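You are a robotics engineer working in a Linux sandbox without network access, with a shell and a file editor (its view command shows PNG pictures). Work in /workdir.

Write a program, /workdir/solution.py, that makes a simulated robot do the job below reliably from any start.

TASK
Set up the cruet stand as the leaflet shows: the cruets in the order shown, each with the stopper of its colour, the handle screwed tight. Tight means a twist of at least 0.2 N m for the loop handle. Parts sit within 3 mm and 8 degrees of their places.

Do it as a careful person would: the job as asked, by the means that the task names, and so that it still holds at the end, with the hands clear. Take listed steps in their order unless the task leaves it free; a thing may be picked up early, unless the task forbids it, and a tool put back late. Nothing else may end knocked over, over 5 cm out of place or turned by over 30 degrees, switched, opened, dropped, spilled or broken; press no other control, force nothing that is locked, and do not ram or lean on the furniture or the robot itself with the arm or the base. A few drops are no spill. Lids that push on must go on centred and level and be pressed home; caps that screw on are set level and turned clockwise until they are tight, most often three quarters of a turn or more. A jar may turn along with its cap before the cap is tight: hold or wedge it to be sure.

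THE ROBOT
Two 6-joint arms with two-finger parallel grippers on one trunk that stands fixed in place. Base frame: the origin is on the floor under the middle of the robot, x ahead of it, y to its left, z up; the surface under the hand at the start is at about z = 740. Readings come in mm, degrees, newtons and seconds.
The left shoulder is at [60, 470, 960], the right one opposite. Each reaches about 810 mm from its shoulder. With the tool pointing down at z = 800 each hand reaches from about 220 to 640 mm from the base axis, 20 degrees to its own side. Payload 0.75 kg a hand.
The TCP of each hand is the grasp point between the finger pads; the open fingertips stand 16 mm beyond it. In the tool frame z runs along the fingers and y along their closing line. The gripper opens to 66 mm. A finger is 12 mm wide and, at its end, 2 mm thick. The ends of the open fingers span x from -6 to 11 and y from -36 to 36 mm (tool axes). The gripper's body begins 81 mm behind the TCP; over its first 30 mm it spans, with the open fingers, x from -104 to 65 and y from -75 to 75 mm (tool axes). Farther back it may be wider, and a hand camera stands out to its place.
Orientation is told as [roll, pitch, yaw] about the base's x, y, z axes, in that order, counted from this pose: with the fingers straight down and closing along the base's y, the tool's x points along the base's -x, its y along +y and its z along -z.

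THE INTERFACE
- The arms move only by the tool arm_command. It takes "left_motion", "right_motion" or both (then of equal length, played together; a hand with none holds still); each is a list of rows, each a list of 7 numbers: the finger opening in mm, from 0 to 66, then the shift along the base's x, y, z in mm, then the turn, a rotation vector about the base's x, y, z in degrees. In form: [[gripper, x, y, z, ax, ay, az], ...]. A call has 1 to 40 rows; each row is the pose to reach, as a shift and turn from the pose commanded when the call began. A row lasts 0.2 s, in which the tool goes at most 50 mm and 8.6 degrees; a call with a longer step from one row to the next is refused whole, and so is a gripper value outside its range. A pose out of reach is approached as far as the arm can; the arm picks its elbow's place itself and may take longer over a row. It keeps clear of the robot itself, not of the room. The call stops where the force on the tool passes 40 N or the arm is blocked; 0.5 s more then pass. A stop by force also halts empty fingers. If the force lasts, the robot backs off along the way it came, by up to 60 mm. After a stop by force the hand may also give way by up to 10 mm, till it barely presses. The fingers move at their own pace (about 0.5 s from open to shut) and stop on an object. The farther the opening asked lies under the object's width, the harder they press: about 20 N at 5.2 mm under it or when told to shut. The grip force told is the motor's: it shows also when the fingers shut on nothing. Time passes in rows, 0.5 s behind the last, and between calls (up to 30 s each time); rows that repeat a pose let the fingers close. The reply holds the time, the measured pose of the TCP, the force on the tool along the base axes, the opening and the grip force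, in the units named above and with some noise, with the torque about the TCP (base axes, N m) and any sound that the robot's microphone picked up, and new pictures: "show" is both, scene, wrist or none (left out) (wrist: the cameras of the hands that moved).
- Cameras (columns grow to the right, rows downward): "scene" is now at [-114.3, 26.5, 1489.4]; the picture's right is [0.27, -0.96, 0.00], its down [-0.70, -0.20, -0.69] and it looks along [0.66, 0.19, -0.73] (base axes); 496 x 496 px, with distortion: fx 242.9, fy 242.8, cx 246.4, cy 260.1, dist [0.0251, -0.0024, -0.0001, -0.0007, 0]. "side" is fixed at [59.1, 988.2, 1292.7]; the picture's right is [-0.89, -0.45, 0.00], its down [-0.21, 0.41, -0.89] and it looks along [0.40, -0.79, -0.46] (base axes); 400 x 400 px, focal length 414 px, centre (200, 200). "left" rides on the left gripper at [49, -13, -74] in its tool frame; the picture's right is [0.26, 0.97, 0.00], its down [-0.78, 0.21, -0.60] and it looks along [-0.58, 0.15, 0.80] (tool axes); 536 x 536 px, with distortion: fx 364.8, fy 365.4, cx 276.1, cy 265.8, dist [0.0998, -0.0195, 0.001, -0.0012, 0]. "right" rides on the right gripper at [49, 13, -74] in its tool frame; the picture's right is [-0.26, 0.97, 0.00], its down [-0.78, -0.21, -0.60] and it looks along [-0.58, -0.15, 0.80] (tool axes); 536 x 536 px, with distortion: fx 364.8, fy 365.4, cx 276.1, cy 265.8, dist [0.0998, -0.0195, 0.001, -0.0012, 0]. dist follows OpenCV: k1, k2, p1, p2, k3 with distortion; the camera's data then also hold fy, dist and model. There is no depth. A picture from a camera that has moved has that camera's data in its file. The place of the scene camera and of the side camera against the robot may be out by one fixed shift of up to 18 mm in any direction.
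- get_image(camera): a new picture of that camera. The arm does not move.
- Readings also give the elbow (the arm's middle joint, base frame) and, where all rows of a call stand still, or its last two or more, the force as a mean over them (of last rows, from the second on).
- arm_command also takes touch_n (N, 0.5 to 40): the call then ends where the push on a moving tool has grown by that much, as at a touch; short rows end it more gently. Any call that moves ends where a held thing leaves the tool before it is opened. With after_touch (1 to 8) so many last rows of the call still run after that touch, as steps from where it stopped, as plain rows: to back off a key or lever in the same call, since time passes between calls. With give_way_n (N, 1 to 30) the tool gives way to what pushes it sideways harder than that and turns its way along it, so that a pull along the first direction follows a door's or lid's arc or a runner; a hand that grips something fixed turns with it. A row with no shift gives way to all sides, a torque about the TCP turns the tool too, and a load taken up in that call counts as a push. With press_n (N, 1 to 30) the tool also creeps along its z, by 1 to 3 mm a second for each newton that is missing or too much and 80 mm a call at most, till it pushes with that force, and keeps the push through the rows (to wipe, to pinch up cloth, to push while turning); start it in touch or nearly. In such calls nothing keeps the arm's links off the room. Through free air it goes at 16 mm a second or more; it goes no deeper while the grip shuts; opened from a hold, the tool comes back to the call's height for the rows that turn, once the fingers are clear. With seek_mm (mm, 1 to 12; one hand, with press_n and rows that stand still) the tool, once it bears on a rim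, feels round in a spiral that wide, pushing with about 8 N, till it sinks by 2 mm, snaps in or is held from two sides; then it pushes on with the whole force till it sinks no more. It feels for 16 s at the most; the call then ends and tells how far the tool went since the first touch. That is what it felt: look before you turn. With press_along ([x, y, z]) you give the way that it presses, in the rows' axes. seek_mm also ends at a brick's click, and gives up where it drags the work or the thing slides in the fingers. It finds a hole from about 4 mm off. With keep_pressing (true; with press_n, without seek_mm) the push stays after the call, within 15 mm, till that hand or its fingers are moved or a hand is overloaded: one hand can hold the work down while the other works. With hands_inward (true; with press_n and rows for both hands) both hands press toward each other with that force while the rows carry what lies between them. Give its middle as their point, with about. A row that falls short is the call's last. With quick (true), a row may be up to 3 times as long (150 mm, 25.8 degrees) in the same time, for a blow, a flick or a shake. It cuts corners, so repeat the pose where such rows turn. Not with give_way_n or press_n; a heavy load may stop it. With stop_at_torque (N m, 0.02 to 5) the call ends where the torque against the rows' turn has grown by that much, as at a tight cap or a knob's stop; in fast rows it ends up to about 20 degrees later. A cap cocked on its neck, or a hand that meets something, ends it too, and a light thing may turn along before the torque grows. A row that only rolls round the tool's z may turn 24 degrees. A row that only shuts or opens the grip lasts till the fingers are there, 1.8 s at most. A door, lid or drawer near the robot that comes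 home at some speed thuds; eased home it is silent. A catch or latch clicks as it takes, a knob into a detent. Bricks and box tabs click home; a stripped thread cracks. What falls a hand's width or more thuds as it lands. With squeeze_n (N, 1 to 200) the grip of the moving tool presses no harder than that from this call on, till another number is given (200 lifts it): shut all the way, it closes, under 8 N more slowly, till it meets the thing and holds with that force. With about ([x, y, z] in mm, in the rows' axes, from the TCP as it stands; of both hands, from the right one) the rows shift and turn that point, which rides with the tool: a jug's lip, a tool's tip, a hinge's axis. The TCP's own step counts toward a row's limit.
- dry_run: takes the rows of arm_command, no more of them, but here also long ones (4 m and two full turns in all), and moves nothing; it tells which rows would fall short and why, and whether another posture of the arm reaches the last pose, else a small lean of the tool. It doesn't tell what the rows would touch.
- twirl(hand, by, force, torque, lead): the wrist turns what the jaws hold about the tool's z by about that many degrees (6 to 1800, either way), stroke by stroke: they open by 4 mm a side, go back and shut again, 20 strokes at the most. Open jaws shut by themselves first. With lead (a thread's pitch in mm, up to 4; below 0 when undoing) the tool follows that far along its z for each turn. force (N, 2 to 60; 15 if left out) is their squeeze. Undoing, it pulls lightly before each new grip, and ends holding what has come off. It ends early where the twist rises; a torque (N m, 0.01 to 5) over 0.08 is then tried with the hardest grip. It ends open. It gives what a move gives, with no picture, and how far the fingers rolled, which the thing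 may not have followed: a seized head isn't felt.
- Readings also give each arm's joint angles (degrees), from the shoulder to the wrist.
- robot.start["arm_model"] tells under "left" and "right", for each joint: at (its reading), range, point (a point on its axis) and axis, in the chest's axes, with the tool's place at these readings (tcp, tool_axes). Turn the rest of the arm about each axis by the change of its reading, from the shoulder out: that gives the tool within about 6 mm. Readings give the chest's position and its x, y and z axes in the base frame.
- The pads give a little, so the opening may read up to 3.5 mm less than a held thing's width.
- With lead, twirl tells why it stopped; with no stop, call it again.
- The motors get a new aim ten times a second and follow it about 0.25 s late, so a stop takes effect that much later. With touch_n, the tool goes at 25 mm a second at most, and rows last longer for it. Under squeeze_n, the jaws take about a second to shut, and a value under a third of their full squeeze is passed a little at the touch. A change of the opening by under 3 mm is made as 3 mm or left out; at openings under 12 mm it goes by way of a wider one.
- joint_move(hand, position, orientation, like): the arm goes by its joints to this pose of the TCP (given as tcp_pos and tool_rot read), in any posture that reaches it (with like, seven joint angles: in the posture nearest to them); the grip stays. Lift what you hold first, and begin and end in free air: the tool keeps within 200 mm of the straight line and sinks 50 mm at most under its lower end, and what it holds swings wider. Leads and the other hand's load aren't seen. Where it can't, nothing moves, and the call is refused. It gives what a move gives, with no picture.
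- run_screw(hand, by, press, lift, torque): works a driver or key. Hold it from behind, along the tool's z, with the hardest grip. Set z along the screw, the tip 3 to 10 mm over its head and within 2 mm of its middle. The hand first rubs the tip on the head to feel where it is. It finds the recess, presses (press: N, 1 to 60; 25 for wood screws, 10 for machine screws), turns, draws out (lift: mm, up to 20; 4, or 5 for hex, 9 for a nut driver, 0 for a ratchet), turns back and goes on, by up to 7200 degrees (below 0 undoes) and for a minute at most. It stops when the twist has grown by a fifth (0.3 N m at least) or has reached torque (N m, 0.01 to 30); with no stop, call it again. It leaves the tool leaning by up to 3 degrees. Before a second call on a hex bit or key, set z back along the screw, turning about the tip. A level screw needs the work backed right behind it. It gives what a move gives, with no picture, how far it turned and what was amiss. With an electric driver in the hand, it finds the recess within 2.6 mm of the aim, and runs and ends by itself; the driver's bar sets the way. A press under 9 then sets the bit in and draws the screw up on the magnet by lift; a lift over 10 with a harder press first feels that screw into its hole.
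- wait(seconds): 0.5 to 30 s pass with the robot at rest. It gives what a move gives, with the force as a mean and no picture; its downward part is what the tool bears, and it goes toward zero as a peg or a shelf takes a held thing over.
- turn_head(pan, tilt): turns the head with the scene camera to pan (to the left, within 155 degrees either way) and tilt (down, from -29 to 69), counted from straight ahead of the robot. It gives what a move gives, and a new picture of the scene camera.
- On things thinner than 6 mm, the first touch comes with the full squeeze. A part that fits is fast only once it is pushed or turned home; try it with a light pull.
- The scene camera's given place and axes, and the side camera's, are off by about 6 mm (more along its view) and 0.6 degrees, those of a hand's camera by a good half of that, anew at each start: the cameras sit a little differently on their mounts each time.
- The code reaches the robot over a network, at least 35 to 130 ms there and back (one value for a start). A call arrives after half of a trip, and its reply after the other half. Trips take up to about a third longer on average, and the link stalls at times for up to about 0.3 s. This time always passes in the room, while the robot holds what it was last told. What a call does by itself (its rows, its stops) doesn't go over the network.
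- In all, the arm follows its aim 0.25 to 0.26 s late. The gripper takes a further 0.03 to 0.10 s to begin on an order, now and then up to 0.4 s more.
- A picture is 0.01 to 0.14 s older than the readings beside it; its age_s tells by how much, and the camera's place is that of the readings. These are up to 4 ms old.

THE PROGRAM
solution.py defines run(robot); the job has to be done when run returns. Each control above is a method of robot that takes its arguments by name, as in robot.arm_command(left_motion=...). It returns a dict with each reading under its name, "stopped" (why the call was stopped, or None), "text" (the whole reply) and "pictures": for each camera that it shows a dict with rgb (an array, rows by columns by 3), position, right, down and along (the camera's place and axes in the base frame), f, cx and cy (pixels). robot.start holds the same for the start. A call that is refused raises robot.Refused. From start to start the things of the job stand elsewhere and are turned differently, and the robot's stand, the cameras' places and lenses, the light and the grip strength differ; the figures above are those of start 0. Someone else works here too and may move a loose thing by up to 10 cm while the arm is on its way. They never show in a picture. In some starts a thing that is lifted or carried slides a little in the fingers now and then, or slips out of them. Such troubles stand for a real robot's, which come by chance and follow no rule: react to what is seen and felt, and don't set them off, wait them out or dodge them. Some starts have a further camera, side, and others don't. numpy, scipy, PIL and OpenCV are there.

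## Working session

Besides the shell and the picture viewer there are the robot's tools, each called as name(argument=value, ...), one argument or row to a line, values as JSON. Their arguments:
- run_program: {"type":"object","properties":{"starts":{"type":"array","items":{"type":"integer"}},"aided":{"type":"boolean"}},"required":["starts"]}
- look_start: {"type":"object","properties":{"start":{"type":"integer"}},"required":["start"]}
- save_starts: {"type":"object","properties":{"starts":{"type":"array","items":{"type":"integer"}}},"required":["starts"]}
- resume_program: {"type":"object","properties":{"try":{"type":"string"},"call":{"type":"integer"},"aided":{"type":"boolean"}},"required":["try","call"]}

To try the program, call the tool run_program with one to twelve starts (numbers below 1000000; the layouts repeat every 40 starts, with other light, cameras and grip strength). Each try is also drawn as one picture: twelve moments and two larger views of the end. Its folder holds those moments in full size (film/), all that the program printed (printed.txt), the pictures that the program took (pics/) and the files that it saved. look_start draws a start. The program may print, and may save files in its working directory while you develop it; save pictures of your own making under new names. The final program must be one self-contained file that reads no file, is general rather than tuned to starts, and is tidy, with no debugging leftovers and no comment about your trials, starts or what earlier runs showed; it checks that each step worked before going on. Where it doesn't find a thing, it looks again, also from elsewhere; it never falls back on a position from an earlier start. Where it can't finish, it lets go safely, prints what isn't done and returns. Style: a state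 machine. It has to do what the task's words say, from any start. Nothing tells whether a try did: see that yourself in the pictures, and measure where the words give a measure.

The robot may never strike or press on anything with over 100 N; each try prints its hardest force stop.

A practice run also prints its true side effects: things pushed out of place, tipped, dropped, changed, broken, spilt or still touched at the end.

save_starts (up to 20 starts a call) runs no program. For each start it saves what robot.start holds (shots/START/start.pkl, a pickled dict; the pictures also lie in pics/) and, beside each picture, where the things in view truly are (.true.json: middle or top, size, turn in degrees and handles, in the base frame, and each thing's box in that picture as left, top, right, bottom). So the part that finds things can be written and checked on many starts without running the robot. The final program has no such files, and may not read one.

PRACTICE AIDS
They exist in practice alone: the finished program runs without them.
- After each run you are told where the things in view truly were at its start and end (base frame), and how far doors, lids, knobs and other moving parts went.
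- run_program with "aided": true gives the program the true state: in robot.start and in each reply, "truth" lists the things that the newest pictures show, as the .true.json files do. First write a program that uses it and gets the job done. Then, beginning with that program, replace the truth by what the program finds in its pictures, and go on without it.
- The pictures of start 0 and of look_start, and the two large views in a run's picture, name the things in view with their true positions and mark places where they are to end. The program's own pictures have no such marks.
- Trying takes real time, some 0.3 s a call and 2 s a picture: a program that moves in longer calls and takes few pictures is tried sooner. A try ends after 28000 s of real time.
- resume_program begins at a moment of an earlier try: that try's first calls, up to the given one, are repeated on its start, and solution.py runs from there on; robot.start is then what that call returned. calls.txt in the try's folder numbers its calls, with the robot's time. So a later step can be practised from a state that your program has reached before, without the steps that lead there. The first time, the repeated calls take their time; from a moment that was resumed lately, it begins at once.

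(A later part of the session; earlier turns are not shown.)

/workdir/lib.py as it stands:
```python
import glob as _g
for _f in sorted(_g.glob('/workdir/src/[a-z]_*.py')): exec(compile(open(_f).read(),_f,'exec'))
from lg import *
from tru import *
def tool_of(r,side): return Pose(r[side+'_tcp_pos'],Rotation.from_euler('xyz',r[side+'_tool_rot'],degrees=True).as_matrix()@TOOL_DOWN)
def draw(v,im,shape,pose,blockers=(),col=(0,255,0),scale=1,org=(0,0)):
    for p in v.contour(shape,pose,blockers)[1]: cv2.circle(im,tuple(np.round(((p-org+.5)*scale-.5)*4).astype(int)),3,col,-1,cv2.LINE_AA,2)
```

```bash
cd /workdir && cat src/d_view.py src/f_world.py src/g_find.py
```

```text
# ---------------------------------------------------------------- pictures, and fitting shapes to them

def spread(shift, turn):
    """A covariance of a pose from its standard deviations in mm and degrees."""
    return np.diag(np.r_[np.ones(3) * shift, np.ones(3) * turn] ** 2)


def pose_change(old, new, shape):
    return np.r_[new(shape.middle) - old(shape.middle), rotvec(new.R @ old.R.T)]


def changed_pose(pose, change, shape):
    return pose.turned(rot(change[3:]), pose(shape.middle)).shifted(change[:3])


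class Sighting:
    """A shape fitted to a picture: its pose, what the edges alone say of it, and how well they bear it out."""

    def __init__(self, pose, information=np.zeros((6, 6)), pull=np.zeros(6), match=0.0, share=0.0):
        self.pose, self.information, self.pull, self.match, self.share = pose, information, pull, match, share


class View:
    """One picture with its camera. Blockers are the (shape, pose) pairs that may hide what is looked for."""

    def __init__(self, picture, pose=None):
        u, _, vt = np.linalg.svd(np.array([picture["right"], picture["down"], picture["along"]], float).T)
        self.pose = pose or Pose(picture["position"], u @ vt)
        self.focal = np.array([picture["f"], picture.get("fy", picture["f"])])
        self.centre = np.array([picture["cx"], picture["cy"]])
        self.dist = np.array(picture.get("dist", np.zeros(5)), float)
        self.rgb = picture["rgb"]
        self.size = self.rgb.shape[0]
        self.smooth = cv2.GaussianBlur(self.rgb.astype(np.float32), (0, 0), 0.7)
        soft = cv2.GaussianBlur(self.smooth, (0, 0), 0.8)
        gx, gy = cv2.Sobel(soft, -1, 1, 0) / 8, cv2.Sobel(soft, -1, 0, 1) / 8
        xx, xy, yy = (gx * gx).mean(2), (gx * gy).mean(2), (gy * gy).mean(2)
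        self.grain = 3 * np.sqrt(np.percentile(xx + yy, 25)) + 0.3
        self.edge_maps = np.zeros((8, self.size, self.size), np.float32)
        for k in range(8):
            c, s = np.cos(k * np.pi / 8), np.sin(k * np.pi / 8)
            across = np.maximum(c * c * xx + 2 * c * s * xy + s * s * yy, 0)
            contrast = np.sqrt(across) - np.sqrt(np.maximum(xx + yy - across, 0))
            self.edge_maps[k] = cv2.GaussianBlur(contrast / (np.sqrt(xx + yy) + self.grain), (0, 0), 1.0)

    def project(self, points):
        local = (np.asarray(points, float) - self.pose.p) @ self.pose.R
        depth = np.maximum(local[..., 2], 1e-3)
        x, y = np.clip(local[..., 0] / depth, -1.6, 1.6), np.clip(local[..., 1] / depth, -1.6, 1.6)
        k1, k2, p1, p2, _ = self.dist
        r2 = x * x + y * y
        gain = 1 + k1 * r2 + k2 * r2 * r2
        return np.stack([x * gain + 2 * p1 * x * y + p2 * (r2 + 2 * x * x),
                         y * gain + p1 * (r2 + 2 * y * y) + 2 * p2 * x * y], -1) * self.focal + self.centre

    def rays(self, pixels):
        matrix = np.array([[self.focal[0], 0, self.centre[0]], [0, self.focal[1], self.centre[1]], [0, 0, 1]])
        xy = cv2.undistortPoints(np.array(pixels, float).reshape(-1, 1, 2), matrix, self.dist)[:, 0]
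        return unit(np.c_[xy, np.ones(len(xy))] @ self.pose.R.T)

    def on_level(self, pixels, height):
        rays = self.rays(pixels)
        return self.pose.p + rays * (height - self.pose.p[2]) / np.minimum(rays[:, 2:], -1e-3)

    def inside(self, pixels, border=4):
        return ((pixels >= border) & (pixels <= self.size - 1 - border)).all(-1)

    def sample(self, image, pixels):
        return cv2.remap(image, pixels.astype(np.float32), None, cv2.INTER_LINEAR, borderMode=cv2.BORDER_REPLICATE)

    def clear(self, points, blockers):
        """Which points the camera sees."""
        seen = self.inside(self.project(points))
        for shape, pose in blockers:
            if seen.any():
                back = pose.inverse()
                seen[seen] = ~shape.hides(back(self.pose.p), back(points[seen]))
        return seen

    def silhouette(self, bodies):
        """The pixels that these (shape, pose) pairs cover, holes and all."""
        mask = np.zeros((self.size, self.size), np.uint8)
        for shape, pose in bodies:
            pixels = np.round(self.project(pose(np.concatenate(shape.pieces))) * 8).astype(np.int32)
            for piece in np.split(pixels, np.cumsum([len(piece) for piece in shape.pieces])[:-1]):
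                cv2.fillConvexPoly(mask, cv2.convexHull(piece), 1, shift=3)
        return mask.astype(bool)

    def contour(self, shape, pose, blockers):
        """The edge points that show, their pixels and normals in the picture, and their share of all edges."""
        eye = pose.inverse()(self.pose.p)
        points, tangents, _, _, drawn = shape.edges(eye)
        drawn[drawn] = ~shape.hides(eye, points[drawn])
        points, tangents = pose(points[drawn]), tangents[drawn] @ pose.R.T
        seen = self.clear(points, blockers)
        pixels = self.project(points[seen])
        along = self.project(points[seen] + 0.1 * tangents[seen]) - pixels
        return points[seen], pixels, unit(along[:, ::-1] * [1, -1]), seen.sum() / max(len(seen), 1)

    def scores(self, pixels, normals):
        """How clearly an edge with that normal runs through each pixel, from -1 to 1."""
        bins = np.round(np.arctan2(normals[..., 1], normals[..., 0]) / np.pi * 8).astype(int) % 8
        cells = np.clip(np.round(pixels).astype(int), 0, self.size - 1)
        return self.edge_maps[bins, cells[..., 1], cells[..., 0]]

    def slide(self, shape, pose, reach, blockers):
        """The pose moved across the picture, by up to reach mm, to where the most edges agree."""
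        points, pixels, normals, _ = self.contour(shape, pose, blockers)
        if len(points) < 10:
            return pose
        middle = points.mean(0)
        radius = int(np.clip(reach * self.focal[0] / norm(middle - self.pose.p), 2, 80))
        maps = np.pad(self.edge_maps, ((0, 0), (radius, radius), (radius, radius)))
        bins = np.round(np.arctan2(normals[:, 1], normals[:, 0]) / np.pi * 8).astype(int) % 8
        steps = np.arange(-radius, radius + 1)
        total = -0.04 * len(points) * (steps[:, None] ** 2 + steps ** 2) / radius ** 2
        for (x, y), k in zip(np.round(pixels).astype(int), bins):
            total += maps[k, y:y + len(steps), x:x + len(steps)]
        y, x = np.unravel_index(total.argmax(), total.shape)
        pixel = self.project(middle)
        return pose.turned(swing(*self.rays([pixel, pixel + [steps[x], steps[y]]])), self.pose.p)

    def crossings(self, pixels, normals, length):
        """Where edges cross each normal within length pixels, and a weight for each."""
        steps = np.arange(-length - 1.5, length + 1.6, 0.5)
        line = pixels[:, None] + steps[None, :, None] * normals[:, None]
        beside = (normals[:, ::-1] * [1, -1])[:, None]
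        profile = np.mean([self.sample(self.smooth, line + a * beside) for a in (-1.2, 0, 1.2)], axis=0)
        slope = np.sqrt(((profile[:, 2:] - profile[:, :-2]) ** 2).mean(2))
        slope = ndimage.convolve1d(slope, [0.25, 0.5, 0.25], axis=1)
        a, b, c = slope[:, :-2], slope[:, 1:-1], slope[:, 2:]
        places = steps[2:-2] + 0.25 * np.clip((a - c) / np.minimum(a - 2 * b + c, -1e-6), -1, 1)
        strength = b * b / (b * b + self.grain ** 2) * np.sqrt(b / (b.max(1, keepdims=True) + 1e-6))
        return places, strength * ((b > a) & (b >= c))

    def fit(self, shape, expected, covariance, blockers, pose=None, lengths=(7, 4, 2.5)):
        """Refines a pose on the picture's edges, held to the expected pose as firmly as the covariance says."""
        pose, prior = pose or expected, np.linalg.inv(covariance)
        for length in lengths:
            points, pixels, normals, _ = self.contour(shape, pose, blockers)
            if len(points) < 10:
                return Sighting(expected)
            places, strength = self.crossings(pixels, normals, length)
            rates = np.stack([((self.project(points + 0.1 * e) - pixels) * normals).sum(1) * 10 for e in np.eye(3)], 1)
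            rates = np.c_[rates, np.radians(np.cross(points - pose(shape.middle), rates))]
            worth = min(1.0, 180 / norm(points.mean(0) - self.pose.p)) / 3
            so_far, change = pose_change(expected, pose, shape), np.zeros(6)
            for width in np.geomspace(length / 2, max(length / 6, 0.6), 8):
                votes = strength * np.exp(-0.5 * ((places - (rates @ change)[:, None]) / width) ** 2)
                weighted = rates.T * worth * votes.sum(1) / (votes.sum(1) + 0.15)
                information, pull = weighted @ rates, weighted @ ((votes * places).sum(1) / (votes.sum(1) + 1e-9))
                change = np.linalg.solve(information + prior, pull - prior @ so_far)
            pose = changed_pose(pose, change, shape)
        points, pixels, normals, share = self.contour(shape, pose, blockers)
        match = float(self.scores(pixels, normals).sum() / (len(points) + 5))
        return Sighting(pose, information, pull - information @ change, match, share)


def find_mount(picture, tool, opening):
    """The hand camera's pose in the tool's frame, from where the open fingers show, and how well they match."""
    view, fingers = View(picture), make_fingers(opening)
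    view.pose = tool.inverse() @ view.pose
    points, _, normals, _ = view.contour(fingers, Pose(), [])
    near_tip = points[:, 2] > -15
    steps = np.arange(-13, 13.1, 1.3)
    shifts = np.array(list(itertools.product(steps, repeat=3)))
    scores = view.scores(view.project(points[near_tip] + shifts[:, None]), normals[near_tip][None]).mean(1)
    best = Pose(shifts[np.argmax(scores - 0.0003 * (shifts ** 2).sum(1))])
    sighting = view.fit(fingers, Pose(), spread(3.5, 0.3), [], best, lengths=(10, 6, 4, 3))
    return sighting.pose.inverse() @ view.pose, sighting.match


# ---------------------------------------------------------------- what is known of the things and the arms' errors

JOINT_OFFSETS = np.array([0.8, 0.8, 0.9, 2.5, 1.3, 1.5])
LOCAL_ERRORS = np.array([0.12, 0.2, 0.2, 0.25, 0.25, 0.3])


class Thing:
    """A part of the set. It has a pose while it is known to rest somewhere, and a grip while a hand holds it."""

    def __init__(self, kind, colour=None):
        self.kind, self.colour, self.shape = kind, colour, SHAPES[kind]
        self.name = "%s %s" % (colour, kind) if colour else kind
        self.pose = self.grip = None
        self.seated, self.false_places = False, []

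    @property
    def middle(self):
        return self.pose(self.shape.middle)


class World:
    """A Kalman filter over the poses of the things and the joint errors of both arms."""

    def __init__(self, arms, things):
        self.arms, self.things = arms, things
        self.block = {arm: np.arange(12) + 12 * k for k, arm in enumerate(arms)}
        self.block.update({thing: np.arange(6) + 12 * len(arms) + 6 * k for k, thing in enumerate(things)})
        self.covariance = np.diag(np.r_[np.tile(np.r_[JOINT_OFFSETS, LOCAL_ERRORS], len(arms)), np.ones(6 * len(things))] ** 2)

    def put(self, thing, pose, covariance):
        block = self.block[thing]
        self.covariance[block], self.covariance[:, block] = 0, 0
        self.covariance[np.ix_(block, block)] = covariance
        thing.pose = pose

    def loosen(self, things, shift, turn, height=0.0):
        """These things may have slid together over the table."""
        rates = np.zeros((len(self.covariance), 3))
        for thing in things:
            arm = thing.pose(thing.shape.middle) - things[0].pose.p
            rates[self.block[thing]] = [[shift, 0, -np.radians(turn) * arm[1]], [0, shift, np.radians(turn) * arm[0]],
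                                        [0, 0, 0], [0, 0, 0], [0, 0, 0], [0, 0, turn]]
            self.covariance[self.block[thing][2], self.block[thing][2]] += height ** 2
        self.covariance += rates @ rates.T

    def enter(self, shot):
        """Turns to a picture: what was learnt of the arm's local error elsewhere fades."""
        arm = shot.arm
        block, kept = self.block[arm][6:], arm.memory(shot.reading)
        self.covariance[block] *= kept
        self.covariance[:, block] *= kept
        self.covariance[block, block] += (1 - kept ** 2) * LOCAL_ERRORS ** 2
        arm.local, arm.anchor = arm.local * kept, shot.reading
        shot.locate()

    def rates(self, shot, thing):
        """How each error moves the thing as the camera sees it."""
        points, axes, _ = shot.arm.chain.links(shot.angles)
        joints = np.r_[np.radians(np.cross(axes, thing.middle - points)).T, axes.T]
        rates = np.zeros((6, len(self.covariance)))
        rates[:, self.block[shot.arm]], rates[:, self.block[thing]] = np.tile(-joints, 2), np.eye(6)
        return rates

    def doubt(self, shot, thing):
        rates = self.rates(shot, thing)
        return rates @ self.covariance @ rates.T + spread(0.5, 0.5)

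    def learn(self, shot, thing, sighting):
        """Takes a sighting in, unless it is at odds with what is known."""
        sight = sighting.pose(thing.shape.middle) - shot.pose.p
        noise = np.linalg.inv(sighting.information + np.linalg.inv(spread(30, 30)))
        miss = pose_change(thing.pose, sighting.pose, thing.shape) + noise @ sighting.pull
        noise += spread(0.15 + 0.001 * norm(sight), 0.5)
        noise[:3, :3] += np.outer(sight, sight) * (0.008 + 0.4 / thing.shape.area ** 0.5 * norm(sight) / 200) ** 2
        rates = self.rates(shot, thing)
        weight = np.linalg.inv(rates @ self.covariance @ rates.T + noise)
        if miss @ weight @ miss > 30:
            return False
        gain = self.covariance @ rates.T @ weight
        change = gain @ miss
        self.covariance -= gain @ rates @ self.covariance
        self.covariance = (self.covariance + self.covariance.T) / 2
        for arm in self.arms:
            arm.offset, arm.local = arm.offset + change[self.block[arm][:6]], arm.local + change[self.block[arm][6:]]
        for each in self.things:
            if each.pose:
                each.pose = changed_pose(each.pose, change[self.block[each]], each.shape)
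        shot.locate()
        return True

    def blockers(self, shot, apart=None):
        placed = [(thing.shape, thing.pose) for thing in self.things if thing.pose and thing is not apart]
        held = [(thing.shape, shot.tool @ thing.grip) for thing in [shot.arm.held] if thing and thing is not apart]
        return [(make_fingers(shot.width, 0.6), shot.tool)] + held + placed

    def sight(self, shot, thing):
        """Fits a thing near where it is thought to be."""
        doubt, blockers = self.doubt(shot, thing), self.blockers(shot, thing)
        pose = shot.slide(thing.shape, thing.pose, 3 * np.sqrt(np.linalg.eigvalsh(doubt[:3, :3])[-1]), blockers)
        return shot.fit(thing.shape, thing.pose, doubt, blockers, pose)


# ---------------------------------------------------------------- finding things anywhere in a picture

TINTS = {"blue": (-0.32, 0.37), "yellow": (0.11, -0.65), "green": (-0.38, -0.19), "pink": (0.41, 0.06)}
LYING = {"cruet": (90.0, 18.6), "stopper": (76.0, 4.9), "handle": (96.0, 13.8)}  # lean of the axis, height of the foot


def resting(kind, place, yaw, lying=False):
    """The pose of a thing on the table with its middle over place; lying, its top points along yaw."""
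    lean, height = LYING[kind] if lying else (0.0, 0.0)
    R = rot_axis(2, yaw) @ rot_axis(1, lean)
    return Pose([*(place[:2] - R[:2] @ SHAPES[kind].middle), TABLE + height], R)


def table_grid(step, low=(200, -560), high=(800, 700), height=0.0):
    x, y = np.meshgrid(np.arange(low[0], high[0], step), np.arange(low[1], high[1], step), indexing="ij")
    return np.stack([x, y, np.full(x.shape, TABLE + height)], -1)


def log_colours(view):
    """Each pixel's red and blue against its green, and its brightness, as logarithms."""
    red, green, blue = np.moveaxis(np.log(cv2.GaussianBlur(view.smooth, (0, 0), 1.0) + 6), 2, 0)
    return np.dstack([red - green, blue - green, (red + green + blue) / 3])


def table_colour(view, blockers):
    points = table_grid(8, (350, -400), (580, 400)).reshape(-1, 3)
    return np.median(view.sample(log_colours(view), view.project(points[view.clear(points, blockers)])[None])[0], axis=0)


def colour_mask(view, tints, colour):
    way = unit(TINTS[colour])
    along, across = tints[..., :2] @ way, abs(tints[..., :2] @ [way[1], -way[0]])
    mask = (along > 0.55 * norm(TINTS[colour])) & (across < 0.35 * along + 0.03) & (view.smooth.min(2) < 200)
    return cv2.morphologyEx(mask.astype(np.uint8), cv2.MORPH_CLOSE, np.ones((5, 5), np.uint8))


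def centroid(mask):
    moments = cv2.moments(mask.view(np.uint8))
    return np.array([moments["m10"], moments["m01"]]) / max(moments["m00"], 1)


def find_coloured(view, kind, mask, blockers, wall):
    """Poses, standing or lying, in which a cruet or stopper covers blobs of the mask, each with its overlap."""
    shape, found = SHAPES[kind], []
    open_view = ~view.silhouette(blockers)
    count, labels, stats, centres = cv2.connectedComponentsWithStats(mask & open_view)
    for label in range(1, count):
        middle = view.on_level(centres[label], TABLE + 20)[0]
        scale = view.focal[0] / norm(middle - view.pose.p)
        on_bench = 180 < middle[0] < wall + 2 * shape.middle[2] and -560 < middle[1] < 700
        if not (on_bench and 0.15 < stats[label, 4] / scale ** 2 / shape.area < 2):
            continue
        fits = []
        for lying, yaw in [(False, 0)] + [(True, yaw) for yaw in range(0, 360, 30)]:
            pose, blob = resting(kind, middle, yaw, lying), labels == label
            for _ in range(3):
                cover = view.silhouette([(shape, pose)]) & open_view
                for other in np.flatnonzero(np.bincount(labels[cover], minlength=count) > stats[:, 4] / 2):
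                    blob |= labels == other
                overlap = np.count_nonzero(cover & blob) / np.count_nonzero(cover | blob)
                goal, now = view.on_level([centroid(blob), centroid(cover)], pose(shape.middle)[2])
                pose = pose.shifted(goal - now)
            fits.append((overlap, pose))
        found += [fits[0]] + sorted(fits[1:], key=lambda fit: -fit[0])[:2]
    return [(overlap, pose) for overlap, pose in found if overlap > 0.5 and pose.p[0] < wall]


def find_by_edges(view, kind, blockers, wall, step=1.5):
    """Poses on the table in which the edges of a flat part, seen from above, agree with the picture's."""
    shape, level, found = SHAPES[kind], {"stand": DISC_TOP, "block": BLOCK_HEIGHT}.get(kind, RING_HEIGHT), []
    grid = table_grid(step, high=(wall, 700), height=level)
    pixels = view.project(grid)
    shown = view.inside(pixels) & (view.sample(np.float32(view.silhouette(blockers)), pixels) == 0)
    if not shown.any():
        return []
    box = ndimage.find_objects(shown.astype(int))[0]
    grid, pixels, shown = grid[box], pixels[box], shown[box]
    maps = [view.scores(pixels, (view.project(grid + direction(22.5 * k)) - pixels)[..., ::-1] * [1, -1]) * shown
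            for k in range(8)]
    reach = int(110 / step)
    maps = np.pad([cv2.GaussianBlur(each, (0, 0), 0.8) for each in maps], ((0, 0), (reach, reach), (reach, reach)))
    stances = {"stand": [(0, False)], "frame": [(yaw, False) for yaw in range(0, 90, 6)],
               "block": [(yaw, False) for yaw in range(0, 180, 3)],
               "handle": [(yaw, True) for yaw in range(0, 360, 10)] + [(yaw, False) for yaw in range(0, 180, 20)]}
    for yaw, lying in stances[kind]:
        pose = resting(kind, np.zeros(2), yaw, lying)
        points, tangents, _, _, drawn = shape.edges(pose.inverse()(UP * 1e4))
        low = np.flatnonzero(drawn & (abs(pose(points)[:, 2] - TABLE - level) < 6))[::2]
        total = np.zeros(shown.shape, np.float32)
        for point, tangent in zip(pose(points[low]), tangents[low] @ pose.R.T):
            x, y = np.round(point[:2] / step).astype(int) + reach
            total += maps[round(heading(tangent) / 22.5) % 8, x:x + len(total), y:y + len(total[0])]
        best = np.unravel_index(total.argmax(), total.shape)
        found.append((total[best] / (len(low) + 30), pose.shifted(grid[best] * [1, 1, 0])))
    return sorted(found, key=lambda fit: -fit[0])[:3]


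def find_plan_view(masks):
    """The centres, by colour, of four like dots at the corners of a square: the leaflet's view from above."""
    dots = []
    for mask in masks.values():
        _, labels, stats, centres = cv2.connectedComponentsWithStats(ndimage.binary_fill_holes(mask).view(np.uint8))
        dots.append([(centre, area) for centre, (_, _, width, height, area) in zip(centres[1:], stats[1:])
                     if area > 60 and area > 0.6 * width * height and 0.5 < width / height < 2])
    best, least = None, 0.25
    for four in itertools.product(*dots):
        centres, areas = (np.array(column, float) for column in zip(*four))
        order = np.argsort([heading(centre) for centre in centres - centres.mean(0)])
        a, b, c, d = centres[order]
        side = np.sqrt(abs(np.linalg.det([a - c, b - d])) / 2) + 1e-6
        fault = norm(a - b + c - d) / side + np.log(areas).std() / 3 + abs(np.sqrt(areas.mean()) / side - 0.52)
        if fault < least:
            best, least = {list(masks)[k]: centres[k] for k in order}, fault
    return best


CELL = 4.0
MAP = table_grid(CELL)


def cells(points):
    """Indices into a map of the table."""
    index = np.clip(np.round((points[..., :2] - MAP[0, 0, :2]) / CELL).astype(int), 0, np.array(MAP.shape[:2]) - 1)
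    return index[..., 0], index[..., 1]


def relief(shape, pose):
    """A map of how high the shape stands over the table."""
    heights = np.zeros(MAP.shape[:2], np.float32)
    for piece in sorted((pose(piece) for piece in shape.pieces), key=lambda piece: piece[:, 2].max()):
        outline = cv2.convexHull(np.stack(cells(piece)[::-1], 1).astype(np.int32))
        cv2.fillConvexPoly(heights, outline, float(piece[:, 2].max() - TABLE))
    return heights
```

```bash
cd /workdir && cat src/h_scene.py src/i_plan.py
```

```text
# ---------------------------------------------------------------- keeping track of the scene

LEAST_SCORE = {"stand": 0.62, "frame": 0.7, "handle": 0.55, "cruet": 1.0, "stopper": 0.85, "block": 0.7}


class Scene(World):
    """Finds the things in pictures and follows them from picture to picture."""

    def __init__(self, arms, things):
        super().__init__(arms, things)
        self.table_colour, self.order, self.wall = {}, None, 800.0
        self.parts = [thing for thing in things if thing.kind != "block"]
        self.leaflets = self.clutter = self.on_table = None

    def note(self, *words):
        pass

    def tints(self, shot):
        """The picture's colours against those of the table."""
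        if shot.tints is None:
            shot.tints = log_colours(shot) - self.table_colour[shot.arm]
        return shot.tints

    def coloured(self, shot, thing, pose):
        """The share of a thing's outline that is filled with its colour."""
        cover = shot.silhouette([(thing.shape, pose)])
        if thing.kind == "cruet":
            cover &= ~shot.silhouette(self.blockers(shot, thing)[:1])
        return colour_mask(shot, self.tints(shot), thing.colour)[cover].sum() / max(cover.sum(), 1)

    def follow(self, shot, thing):
        """Sights a thing where it is thought to be. True if it is there, False if not, None if it can't be told."""
        if shot.contour(thing.shape, thing.pose, self.blockers(shot, thing))[3] < 0.3:
            return None
        sighting = self.sight(shot, thing)
        there = sighting.match > 0.2 and (not thing.colour or self.coloured(shot, thing, sighting.pose) > 0.3)
        thing.last = (sighting.match, sighting.share, there, pose_change(thing.pose, sighting.pose, thing.shape))
        if there and self.learn(shot, thing, sighting):
            return True
        return False if sighting.share > 0.7 else None

    def follow_held(self, shot):
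        """Sees how the held thing sits in the fingers: it may slide along the pads and turn between them."""
        thing, tool = shot.arm.held, shot.tool
        expected, blockers = tool @ thing.grip, self.blockers(shot, thing)
        pads, middle = tool([0, 0, 9]), expected(thing.shape.middle)
        ways = np.array([np.r_[2 * tool.R[:, 0], 0, 0, 0], np.r_[2 * tool.R[:, 2], 0, 0, 0], np.r_[0, 0, 0, 3 * expected.axis],
                         4 * np.r_[np.radians(np.cross(tool.R[:, 1], middle - pads)), tool.R[:, 1]]])
        best, doubt = None, ways.T @ ways + spread(0.5, 1.0)
        for slide, turn in itertools.product((0, 4, 8), (0, -8, 8, -16, 16, -25, 25)):
            guess = expected.turned(rot(turn * tool.R[:, 1]), pads).raised(-slide)
            sighting = shot.fit(thing.shape, guess, doubt, blockers)
            if not best or sighting.match > best.match + 0.04:
                best = sighting
            if slide == turn == 0 and (sighting.match > 0.33 or sighting.share < 0.3):
                break
        self.note("held", thing, best.match, best.share, pose_change(expected, best.pose, thing.shape))
        if best.match > 0.2:
            thing.grip = tool.inverse() @ best.pose

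    def candidates(self, shot, thing):
        blockers = self.blockers(shot, thing)
        if thing.colour:
            rough = find_coloured(shot, thing.kind, colour_mask(shot, self.tints(shot), thing.colour), blockers, self.wall)
        else:
            rough = find_by_edges(shot, thing.kind, blockers, self.wall)
        for score, pose in rough:
            sighting = shot.fit(SHAPES[thing.kind], pose, spread([10, 10, 6], [2, 2, 10]), blockers)
            score = (score + sighting.match) * min(1, 0.5 + 0.6 * sighting.share) - 0.06 * bool(thing.colour and is_lying(pose))
            score -= 0.15 * sum(norm(pose(thing.shape.middle) - place) < 25 for place in thing.false_places)
            yield score, pose, sighting, shot

    def best_candidate(self, thing, shots):
        found = [candidate for shot in shots for candidate in self.candidates(shot, thing)]
        return max((each for each in found if each[0] > LEAST_SCORE[thing.kind]), key=lambda each: each[0], default=None)

    def rest(self, thing, pose, shift, turn):
        lean = 2.5 if is_lying(pose) else 0.3
        self.put(thing, pose, spread([shift, shift, lean], [lean, lean, turn]))

    def find(self, thing, shots):
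        """Looks for a thing all over these pictures."""
        for shot in shots:
            shot.locate()
        found = self.best_candidate(thing, shots)
        self.note("find", thing, found and (found[0], found[1].p, is_lying(found[1])))
        if found:
            _, pose, sighting, first = found
            thing.shape, thing.seated = SHAPES[thing.kind], False
            self.rest(thing, pose, 30, 20)
            self.enter(first)
            self.learn(first, thing, sighting)
            for shot in shots:
                if shot is not first:
                    self.enter(shot)
                    self.follow(shot, thing)
        return bool(found)

    def check_stance(self, shot, thing):
        """From close by it is plain whether a cruet or stopper stands or lies."""
        found = self.best_candidate(thing, [shot])
        if found and found[2].share > 0.7 and angle_between(found[1].axis, thing.pose.axis) > 35:
            self.find(thing, [shot])

    def observe(self, shot):
        """Brings all that the picture shows up to date. A loose thing that is plainly gone from its place is lost."""
        self.enter(shot)
        if shot.arm.held:
            self.follow_held(shot)
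        near = [thing for thing in self.things if thing.pose and norm(thing.middle - shot.pose.p) < 380]
        near.sort(key=lambda thing: norm(thing.middle - shot.pose.p) - thing.shape.area ** 0.5)
        shot.verdicts = {thing: self.follow(shot, thing) for thing in near}
        for thing in near:
            if shot.verdicts[thing] is not False or norm(thing.middle - shot.pose.p) > 300:
                continue
            self.note("missed", thing, thing.last)
            self.loosen(self.assembly() if thing in self.assembly() else [thing], 5, 5)
            shot.verdicts[thing] = self.follow(shot, thing)
            if shot.verdicts[thing] is False and not thing.seated and not self.find(thing, [shot]):
                self.note("lost", thing, thing.last)
                thing.false_places.append(thing.middle)
                thing.pose = None

    def assembly(self):
        return [thing for thing in sorted(self.things, key=lambda thing: thing.kind != "stand")
                if thing.pose and (thing.seated or thing.kind == "stand")]

    def post_yaw(self, shot, stand):
        """How the stand's square post is turned, within a quarter turn."""
        post, blockers = Shape([POST], 52), self.blockers(shot)
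        sightings = [shot.fit(post, Pose(stand.pose.p, rot_axis(2, yaw)), spread(0.4, [0.2, 0.2, 5]), blockers, lengths=(3, 2))
                     for yaw in range(0, 90, 10)]
        return heading(max(sightings, key=lambda sighting: sighting.match).pose.R[:, 0])

    def give_post(self, stand, yaw):
        index = self.block[stand][5]
        self.covariance[index], self.covariance[:, index] = 0, 0
        self.covariance[index, index] = 3.0 ** 2
        stand.shape, stand.pose = make_stand(POST), stand.pose.turned(rot_axis(2, yaw - heading(stand.pose.R[:, 0])))

    def read_leaflet(self, shots):
        """The cruets' colours clockwise from the far left, and the line where the leaflets stand."""
        orders, places = [], []
        for shot in shots:
            shot.locate()
            open_view = ~shot.silhouette(self.blockers(shot))
            dots = find_plan_view({colour: colour_mask(shot, self.tints(shot), colour) & open_view for colour in TINTS})
            if dots:
                points = shot.on_level(list(dots.values()), TABLE + PLAN_VIEW_HEIGHT)
                first = np.argmax(points[:, 0] + points[:, 1])
                orders.append(tuple(dots)[first:] + tuple(dots)[:first])
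                places.append(points.mean(0))
        if orders:
            x, y, _ = np.median(places, axis=0)
            self.order, self.wall = max(orders, key=orders.count), x - PLAN_VIEW_SETBACK
            depth = np.where(MAP[..., 1] > y - 70, 150, 36)  # this leaflet leans back; its neighbours may lean forward
            self.leaflets = LEAFLET_HEIGHT * np.clip((MAP[..., 0] - self.wall) / depth, 0, 1)

    def map_table(self, shots):
        """Where the table is bare, and how high other things stand on it: all that no picture sees through."""
        levels = np.arange(3, 66, 6)
        voxels = np.stack([table_grid(CELL, height=level) for level in levels])
        through, against = np.zeros((2, *voxels.shape[:3]), bool)
        for shot in shots:
            shot.locate()
            tints = cv2.GaussianBlur(self.tints(shot), (0, 0), 2)
            tinge = ndimage.grey_closing(np.hypot(tints[..., 0], tints[..., 1]) + (tints[..., 2] < -1.2), 9)
            known = cv2.dilate(np.uint8(shot.silhouette(self.blockers(shot))), np.ones((11, 11), np.uint8))
            pixels = shot.project(voxels)
            x, y = np.moveaxis(np.clip(pixels, 0, shot.size - 1).astype(int), -1, 0)
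            telling = shot.inside(pixels) & (known[y, x] == 0)
            through |= telling & (tinge[y, x] < 0.05)
            against |= telling & (tinge[y, x] > 0.16)
        footprints = sum(relief(thing.shape, thing.pose) for thing in self.things if thing.pose) > 0
        labels, _ = ndimage.label(ndimage.binary_opening((through[0] | footprints) & (MAP[..., 0] < self.wall), iterations=3))
        outline = cv2.convexHull(cv2.findNonZero(np.uint8(labels == np.bincount(labels[labels > 0]).argmax())))
        self.on_table = cv2.fillConvexPoly(np.zeros(labels.shape, np.uint8), outline, 1) > 0
        solid = against & ~through & ndimage.binary_erosion(self.on_table, iterations=2)
        self.clutter = ndimage.grey_opening(np.cumprod(solid, axis=0).sum(0) * 6.0, 3)


# ---------------------------------------------------------------- planning grasps and ways

LIFT = 105.0


def lattice(first, second, first_z, second_z):
    """Points on the faces of a block between two rectangles (x0, x1, y0, y1) at two heights."""
    points = []
    for share in np.linspace(0, 1, int(abs(first_z - second_z) / 9) + 2):
        x0, x1, y0, y1 = np.array(first) + share * (np.array(second) - first)
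        xs, ys = np.linspace(x0, x1, int((x1 - x0) / 9) + 2), np.linspace(y0, y1, int((y1 - y0) / 9) + 2)
        points += [(x, y, first_z + share * (second_z - first_z)) for x in xs for y in ys
                   if share == 0 or x in (x0, x1) or y in (y0, y1)]
    return np.array(points)


@functools.cache
def hand_points(opening):
    """The outside of the hand in the tool's frame."""
    finger = np.r_[lattice((-1, 9, 0, 2), (-24, 24, 5, 27), 16, -45), lattice((-24, 24, 5, 40), (-24, 24, 5, 40), -45, -81)]
    finger = finger + [0, opening / 2, 0]
    rail = lattice((-27, 27, -78, 78), (-27, 27, -78, 78), -78, -111)
    camera = lattice((24, 66, -35, 35), (24, 78, -35, 35), -69, -120)
    housing = lattice((-113, -24, -30, 30), (-113, -24, -30, 30), -99, -135)
    wrist = lattice((-45, 45, -45, 45), (-45, 45, -45, 45), -170, -245)[::5]
    return np.r_[finger, finger * [1, -1, 1], rail, camera, housing, wrist]


class Grasp:
    """A way to hold a part: the pads close on its axis at a height, the fingers pitched away from that axis."""

    def __init__(self, height, depth, width, opening, pitch, seats=True, across=False):
        self.height, self.width, self.opening, self.pitch = height, width, opening, pitch
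        self.seating_cost = abs(pitch - 10) / 25 if seats else np.inf
        R = tool_axes(90 * across, pitch)
        self.pad = np.array([0 if across else 1.5, 0, depth])
        self.pose = Pose(UP * height - R @ self.pad, R)


GRASPS = {
    "stand": [Grasp(30 + pitch / 20, 8, 20.6, 44, pitch) for pitch in (0, 20, 35)],
    "frame": [Grasp(13 + pitch / 10, 7, 23.2, 38, pitch) for pitch in (0, 15, 25)],
    "cruet": [Grasp(79, 10, 19.7, 42, pitch) for pitch in (8, 20, 30, 40, 48, -20, -48)]
    + [Grasp(40, 8, 37, 60, pitch) for pitch in (90, -90)],
    "stopper": [Grasp(26, 10, 19.2, 40, pitch) for pitch in (15, 28, 38, 46, -20, -36, 60, -60, 76, -76)],
    "handle": [Grasp(LOOP_CENTRE, 8, 5.2, 30, 0, across=True)]
    + [Grasp(42, 10, 11.5, 36, pitch, seats=False) for pitch in (96, -96, 72, -72, 120, -120, -138)]
    + [Grasp(42, 10, 11.5, 62, pitch, seats=False) for pitch in (52, -51, 60)]}
ANY_SPIN = range(0, 360, 15)


def is_lying(pose):
    return pose.axis[2] < 0.7


def spun(pose, spin):
    """A resting pose, set level and turned about the thing's own axis."""
    lean = angle_between(pose.axis, UP) if is_lying(pose) else 0.0
    yaw = heading(pose.axis if lean else pose.R[:, 0])
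    return Pose(pose.p, rot_axis(2, yaw) @ rot_axis(1, lean) @ rot_axis(2, spin))


def spins(kind, pose):
    """The turns about its own axis that make no difference to how a resting thing can be grasped."""
    if is_lying(pose) or kind == "handle":
        return (0, 180)
    return (0, 90, 180, 270) if kind == "frame" else ANY_SPIN


def seat_spins(kind):
    return (0, 90, 180, 270) if kind == "frame" else ANY_SPIN


def posture_cost(q):
    """How awkward a posture is: near a limit, at full stretch, or with the wrist straight."""
    if q is None or (q < JOINT_LOW + [12, 5, 26, 12, 125, 12]).any() or (q > JOINT_HIGH - [12, 5, 10, 12, 8, 12]).any():
        return np.inf
    return max(55 - q[2], 0) / 30 + max(45 - q[4], 0) / 25 + (q[3] / 110) ** 2 + (q[5] / 170) ** 4


class Terrain:
    """How high everything stands that a hand has to keep clear of."""

    def __init__(self, scene, apart=(), more=()):
        bodies = [(thing.shape, thing.pose) for thing in scene.things if thing.pose and thing not in apart]
        self.heights = np.max([scene.clutter, scene.leaflets]
                              + [relief(*body) for body in bodies + list(more)], axis=0).astype(np.float32)
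        self.tight, self.roomy = self.grown(4), self.grown(16)
        self.free = ndimage.distance_transform_edt(np.pad(scene.on_table & (self.heights == 0), 1))[1:-1, 1:-1] * CELL

    def grown(self, margin):
        kernel = cv2.getStructuringElement(cv2.MORPH_ELLIPSE, (int(2 * margin / CELL) + 1,) * 2)
        heights = cv2.dilate(self.heights, kernel)
        return TABLE + heights + margin * (heights > 0)

    def crowding(self, points, touch=np.inf):
        """Nothing with room to spare, and more the nearer the points come to something."""
        where = cells(points)
        if (points[:, 2] < self.tight[where]).any():
            return touch
        return np.count_nonzero(points[:, 2] < self.roomy[where]) ** 0.5 / 4

    def tool_cost(self, arm, tool, opening):
        """The cost of coming straight down to a tool pose."""
        low = arm.chain.inverse(tool)
        cost = posture_cost(low)
        if cost < np.inf:
            cost += self.crowding(tool(hand_points(opening)))
        if cost < np.inf:
            high = arm.chain.inverse(tool.raised(LIFT))
            cost += posture_cost(high) / 2 if high is not None and abs(high - low).max() < 60 else np.inf
        return cost

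    def best_spin(self, arm, grip, opening, pose, options):
        """The least cost, and its spin, of having a thing at a pose with the tool at grip in the thing's frame."""
        return min((self.tool_cost(arm, spun(pose, spin) @ grip, opening), spin) for spin in options)

    def spots(self, radius, count=12):
        """Roomy places on the table, the nearest to its middle first."""
        worth = np.minimum(self.free - radius, 35) - np.linalg.norm(MAP[..., :2] - [420, 100], axis=2) / 12
        worth[self.free < radius + 10] = -np.inf
        spots = []
        while len(spots) < count and worth.max() > -np.inf:
            spots.append(MAP[np.unravel_index(worth.argmax(), worth.shape)])
            worth[np.linalg.norm(MAP - spots[-1], axis=2) < 70] = -np.inf
        return spots


class Move:
    """One pick and place. Without a destination, the thing goes to its seat."""

    def __init__(self, thing, arm, grasp, spin, destination, cost):
        self.thing, self.arm, self.grasp, self.spin, self.destination, self.cost = thing, arm, grasp, spin, destination, cost
        self.tries = 0

    def tool(self):
        return spun(self.thing.pose, self.spin) @ self.grasp.pose


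def waysides(kind, terrain):
    """Poses in which a thing may be put down on its way."""
    stances = {"frame": [(yaw, False) for yaw in (0, 30, 60)],
               "handle": [(yaw, False) for yaw in (0, 45, 90, 135)]}.get(kind, [(0, False)])
    stances += [(yaw, True) for yaw in range(0, 360, 40) if kind in LYING]
    radius = {"frame": 70, "handle": 45, "cruet": 35, "stopper": 20}[kind]
    return [resting(kind, spot, yaw, lying) for spot in terrain.spots(radius) for yaw, lying in stances]


def plan_move(thing, seat, terrain, arms, aside=None, stop_cost=6.0):
    """The first move on the cheapest way to the seat, which may lead over a few stops on the table.

    With aside, a terrain, the thing is only to be put out of the way, at a stop that is free there."""
    holds = [(arm, grasp) for arm in arms for grasp in GRASPS[thing.kind]]

    def costs(ground, pose, options):
        best = [ground.best_spin(arm, grasp.pose, grasp.opening, pose, options) for arm, grasp in holds]
        return np.array([cost for cost, _ in best]), [spin for _, spin in best]

    first, first_spins = costs(terrain, thing.pose, spins(thing.kind, thing.pose))
    onward = 1.5 * costs(aside or terrain, seat, seat_spins(thing.kind))[0] + [grasp.seating_cost for _, grasp in holds]
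    destinations = [None] * len(holds)
    if first.min() < np.inf and (aside or (first + onward).min() > stop_cost + 2):
        stops = waysides(thing.kind, aside or terrain)
        table = np.reshape([costs(aside or terrain, stop, spins(thing.kind, stop))[0] for stop in stops], (-1, len(holds)))
        for leg in range(3 if stops else 0):
            by_stop = table + (table + onward).min(1, keepdims=True) + stop_cost
            for k in np.flatnonzero((by_stop.min(0) < onward) | bool(aside and leg == 2)):
                onward[k], destinations[k] = by_stop[:, k].min(), stops[by_stop[:, k].argmin()]
    k = np.argmin(first + onward)
    if (first + onward)[k] < np.inf and not (aside and destinations[k] is None):
        return Move(thing, *holds[k], first_spins[k], destinations[k], first[k] + onward[k])
    return None


def plan_turn(handle, terrain, arms):
    """The best hold on the loop of a handle that is on the stud."""
    grasp = GRASPS["handle"][0]
    holds = [(*terrain.best_spin(arm, grasp.pose, grasp.opening, handle.pose, (0, 180)), arm) for arm in arms]
    cost, spin, arm = min(holds, key=lambda hold: hold[0])
    return Move(handle, arm, grasp, spin, None, cost) if cost < np.inf else None


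STAND_RADIUS = 74.0


def screwing_cost(arm, place, terrain):
    """The cost of a half turn of the handle on a stand at this place."""
    grasp, ahead = GRASPS["handle"][0], heading(place - arm.chain.shoulder)
    tools = [Pose(place * [1, 1, 0] + UP * (TABLE + HANDLE_SEAT), rot_axis(2, ahead - turn)) @ grasp.pose
             for turn in (0, 45, 90, 135, 180)]
    return max(terrain.tool_cost(arm, tool, grasp.opening) for tool in tools)


def slide_ways(stand, scene, arm):
    """Straight ways for the stand to places where it can be worked on, the best first, with what lies in each."""
    fixed, start, ways = Terrain(scene, scene.parts), stand.pose.p, []
    others = [(thing, MAP[relief(thing.shape, thing.pose) > 0, :2]) for thing in scene.parts if thing.pose and thing is not stand]
    for length, bearing in itertools.product(range(30, 241, 15), range(0, 360, 10)):
        way = start + np.linspace(0, length, 12)[:, None] * direction(bearing)
        room = fixed.free[cells(way)]
        if room.min() < min(room[0] - CELL, STAND_RADIUS + 10) or room[-1] < STAND_RADIUS + 10:
            continue
        cost = 2 * screwing_cost(arm, way[-1], fixed) + length / 80
        if cost < np.inf:
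            gaps = {thing: cdist(way[2:, :2], footprint).min() - STAND_RADIUS for thing, footprint in others}
            blocking = [thing for thing, gap in gaps.items() if gap < 10]
            near = min([gap for gap in gaps.values() if gap >= 10] + [room[2:].min() - STAND_RADIUS, 30])
            ways.append((cost + 6 * len(blocking) + (30 - near) / 10, way, blocking))
    return sorted(ways, key=lambda each: each[0])


def plan_slide(stand, way, terrain, arms):
    """The stand is too heavy to lift: the best hold for sliding it along a way."""
    def cost(arm, grasp, spin):
        tools = [Pose(point, spun(stand.pose, spin).R) @ grasp.pose for point in way[[0, 4, 8, -1]]]
        return grasp.pitch / 25 + max(terrain.tool_cost(arm, tool, grasp.opening) for tool in tools)

    moves = [Move(stand, *hold, Pose(way[-1], stand.pose.R), cost(*hold))
             for hold in itertools.product(arms, GRASPS["stand"], ANY_SPIN)]
    return min((move for move in moves if move.cost < np.inf), key=lambda move: move.cost, default=None)
```

```bash
cd /workdir && cat dev.py tr.sh cl.py vw.py; ls; ls runs
```

```text
import pickle, time, traceback
np.set_printoptions(suppress=True,precision=1,linewidth=200)
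TN={'stand':'cruet stand','frame':'ring frame','handle':'loop handle','block':'drilled stopper block'}
def fmt(x):
    if isinstance(x,Thing): return x.name
    if isinstance(x,(float,np.floating)): return '%.2f'%x
    if isinstance(x,tuple): return '('+' '.join(map(fmt,x))+')'
    return str(x)[:70]
class Tap:
    def __init__(s,robot): s.robot=robot; s.start=robot.start; s.Refused=robot.Refused; s.n=0; s.pics=0; s.clock=0; s.calls=[]; s.truth={t['name']:t for t in robot.start.get('truth',[])}
    def __getattr__(s,n):
        def f(**k):
            r=getattr(s.robot,n)(**k); s.n+=1; s.pics+=len(r.get('pictures') or {}); s.clock=r['clock']
            s.truth.update({t['name']:t for t in r.get('truth',[])})
            s.calls.append((n,k,{a:b for a,b in r.items() if a not in('pictures',)}))
            return r
        return f
def run(robot):
    tap=Tap(robot); out=open('trace.txt','w'); views=[]; t0=time.time()
    def say(*a): print('%d/%d'%(tap.n,tap.pics),*map(fmt,a),file=out,flush=True)
    def tr(t):
        x=tap.truth.get(TN.get(t.kind,t.name)); return x and 'T%s y%s t%s z%s'%([int(v) for v in x['centre'][:2]],int(x['yaw']),x['tilt'],int(x['foot_top_z'][0]))
    class J(Job):
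        def step(s,state):
            m=s.move; s.name=state.__name__
            if s.name=='approach': say('== MOVE',m.thing,m.arm.side,m.grasp.pitch,m.spin,'cost',m.cost,'from',m.thing.middle,'lying' if is_lying(m.thing.pose) else '','to',m.destination and m.destination.p,m.destination and is_lying(m.destination),tr(m.thing))
            elif s.name!='choose': say('--',s.name,tr(m.thing) if m else '')
            try: return state()
            except Setback as e: say('!! SETBACK',e); raise
            finally:
                if s.name in('insert','set_down','slide','tighten'): say('   after',tr(m.thing),m.thing.pose and m.thing.middle,m.thing.seated,'stand',tr(s.stand),s.stand.pose and (s.stand.pose.p,heading(s.stand.pose.R[:,0])))
    job=J(tap); job.scene.note=lambda *a:say('  ',*a); say('mounts',*[(a.mount.p,a.mount_match) for a in job.arms])
    take=Arm.take_picture
    def take_picture(arm):
        shot=take(arm); shot.index=tap.n; shot.cam={k:v for k,v in arm.reply['pictures'][arm.side].items() if k!='rgb'}; return shot
    Arm.take_picture=take_picture
    obs=job.scene.observe
    def observe(shot):
        obs(shot); P=lambda p:(p.p,p.R); h=shot.arm.held
        views.append(dict(n=shot.index,tag=job.name,side=shot.arm.side,pic=shot.cam,q=shot.reading,mount=P(shot.arm.mount),table=job.scene.table_colour[shot.arm],cam=P(shot.pose),tool=P(shot.tool),w=shot.width,held=h and h.name,truth=dict(tap.truth),
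            poses={t.name:P(t.pose or shot.tool@t.grip) for t in job.scene.things if t.pose or t is h}))
    job.scene.observe=observe
    try: job.run()
    except Exception: traceback.print_exc(); say(traceback.format_exc()[-300:])
    finally:
        sc=job.scene; pickle.dump(dict(views=views,calls=tap.calls,maps=(sc.clutter,sc.on_table,sc.leaflets,sc.wall)),open('log.pkl','wb'))
        print('calls',tap.n,'pics',tap.pics,'clock',round(tap.clock),'real',round(time.time()-t0),'moves',job.moves,'surveys',job.surveys)
#!/bin/bash
# tr.sh RUN from to : trace lines between two call numbers
awk -F'[/ ]' -v a=${2:-0} -v b=${3:-99999} '$1>=a && $1<=b' runs/$1/trace.txt | cut -c1-${W:-190}
import pickle,sys,numpy as np
L=pickle.load(open('runs/%s/log.pkl'%sys.argv[1],'rb'))
a,b=int(sys.argv[2]),int(sys.argv[3])
for i,(n,k,r) in enumerate(L['calls'],1):
    if a<=i<=b:
        side='right' if 'right_motion' in k or k.get('hand')=='right' else 'left'
        rows=k.get(side+'_motion')
        print(i,n[:5],side[0],rows and (len(rows),np.round(rows[-1],1).tolist()),{x:y for x,y in k.items() if x not in('left_motion','right_motion','position','orientation','like','hand')},'t',r['clock'],r[side+'_tcp_pos'],'F',r[side+'_force'],'M',r[side+'_moment'],'w',r[side+'_gripper_width'],r[side+'_finger_force'],'q6',r[side+'_joint angles'][-1],(r['stopped'] or '')[:40], r.get('sound') or r.get('sounds') or '')
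from lib import *
import sys,os
def LOG(run):
    G=pickle.load(open('/workdir/runs/%s/log.pkl'%run,'rb')); fs=sorted([f for f in glob.glob('/workdir/runs/%s/pics/*.png'%run) if not os.path.basename(f).startswith('000')],key=lambda f:int(os.path.basename(f).split('_')[0]))
    ns=[i for i,(n,k,r) in enumerate(G['calls'],1) if k.get('show')]; assert len(ns)==len(fs),(len(ns),len(fs))
    G['file']=dict(zip(ns,fs)); G['by']={d['n']:d for d in G['views']}; return G
def picture(G,d): return dict(d['pic'],rgb=cv2.imread(G['file'][d['n']])[...,::-1].copy())
def mkview(G,d): return View(picture(G,d),Pose(*d['cam']))
def overlay(G,d,size=536,marks=True):
    v=mkview(G,d); im=gam(v.rgb[...,::-1].copy(),.8); sc=size/536; im=cv2.resize(im,None,fx=sc,fy=sc,interpolation=cv2.INTER_CUBIC if sc>1 else cv2.INTER_AREA)
    items=[(SHAPES[k.split()[-1]],Pose(*p)) for k,p in d['poses'].items()]; F=(make_fingers(d['w'],.6),Pose(*d['tool']))
    if marks:
        for s,p in items: draw(v,im,s,p,[F]+[o for o in items if o[1] is not p],scale=sc)
    return im
def rebuild(G,d,prev=None):
    """A Scene and Shot as at view d, with the poses of view prev (default d)."""
    arm=Arm.__new__(Arm); arm.side=d['side']; arm.chain=Chain(arm.side); arm.mount=Pose(*d['mount']); arm.reading=arm.anchor=d['q']; arm.width=d['w']; arm.local=np.zeros(6); arm.held=None
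    arm.offset=arm.chain.inverse(Pose(*d['tool']),d['q'])-d['q']
    things={}
    for k,p in (prev or d)['poses'].items():
        w=k.split(); t=things[k]=Thing(w[-1],w[0] if len(w)>1 else None); t.pose=Pose(*p)
    sc=Scene([arm],list(things.values())); sc.table_colour[arm]=d['table']; sc.wall=G['maps'][3]; sc.clutter,sc.on_table,sc.leaflets=G['maps'][:3]
    sc.covariance[:6,:6]*=.02
    for t in things.values(): sc.rest(t,t.pose,1.5,2)
    shot=Shot(arm,picture(G,d))
    if d['held']: t=arm.held=things[d['held']]; t.grip=shot.tool.inverse()@Pose(*d['poses'][d['held']]); t.pose=None
    return sc,shot,things
if __name__=='__main__':
    G=LOG(sys.argv[1]); a,b=int(sys.argv[2]),int(sys.argv[3]); size=int(sys.argv[4]) if len(sys.argv)>4 else 450
    ds=[d for d in G['views'] if a<=d['n']<=b]
    mont([overlay(G,d,size,len(sys.argv)<=5) for d in ds],'v/a.jpg',min(len(ds),max(1,1400//size)),None,['%d %s'%(d['n'],d['tag']) for d in ds])
base0.py
build.sh
bundle.py
cam0.py
cl.py
dev.py
eps.pkl
exp1.py
exp2.py
exp3.py
exp4.py
exp5.py
exp6.py
exp_base.py
exp_motion.py
fr.py
fr2.py
fr3.py
fr4.py
kin0.py
lg.py
lib.py
mock.py
mont.py
ortho.py
p.py
pics
plot.py
runs
shapefit.py
shapes0.py
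shapes1.py
shots
solution.py
src
start0
sub.py
sv.py
t1.py
t10.py
t11.py
t12.py
t13.py
t14.py
t15.py
t16.py
t17.py
t18.py
t19.py
t2.py
t20.py
t21.py
t22.py
t23.py
t24.py
t25.py
t3.py
t4.py
t5.py
t6.py
t7.py
t8.py
t9.py
tr.sh
tru.py
v
view0.py
vw.py
003_start0
004_start1
005_start2
006_start7
007_start7
008_start12
009_start29
010_start29
011_start2
012_start2
013_start2
014_start2
014_start29
014_start5
015_start29
016_start29
017_start29
018_start29
019_start29
020_start1
020_start11
020_start15
020_start20
020_start26
020_start3
020_start32
020_start36
020_start4
020_start5
020_start6
020_start7
021_start0
022_start1
022_start4
022_start5
022_start6
```

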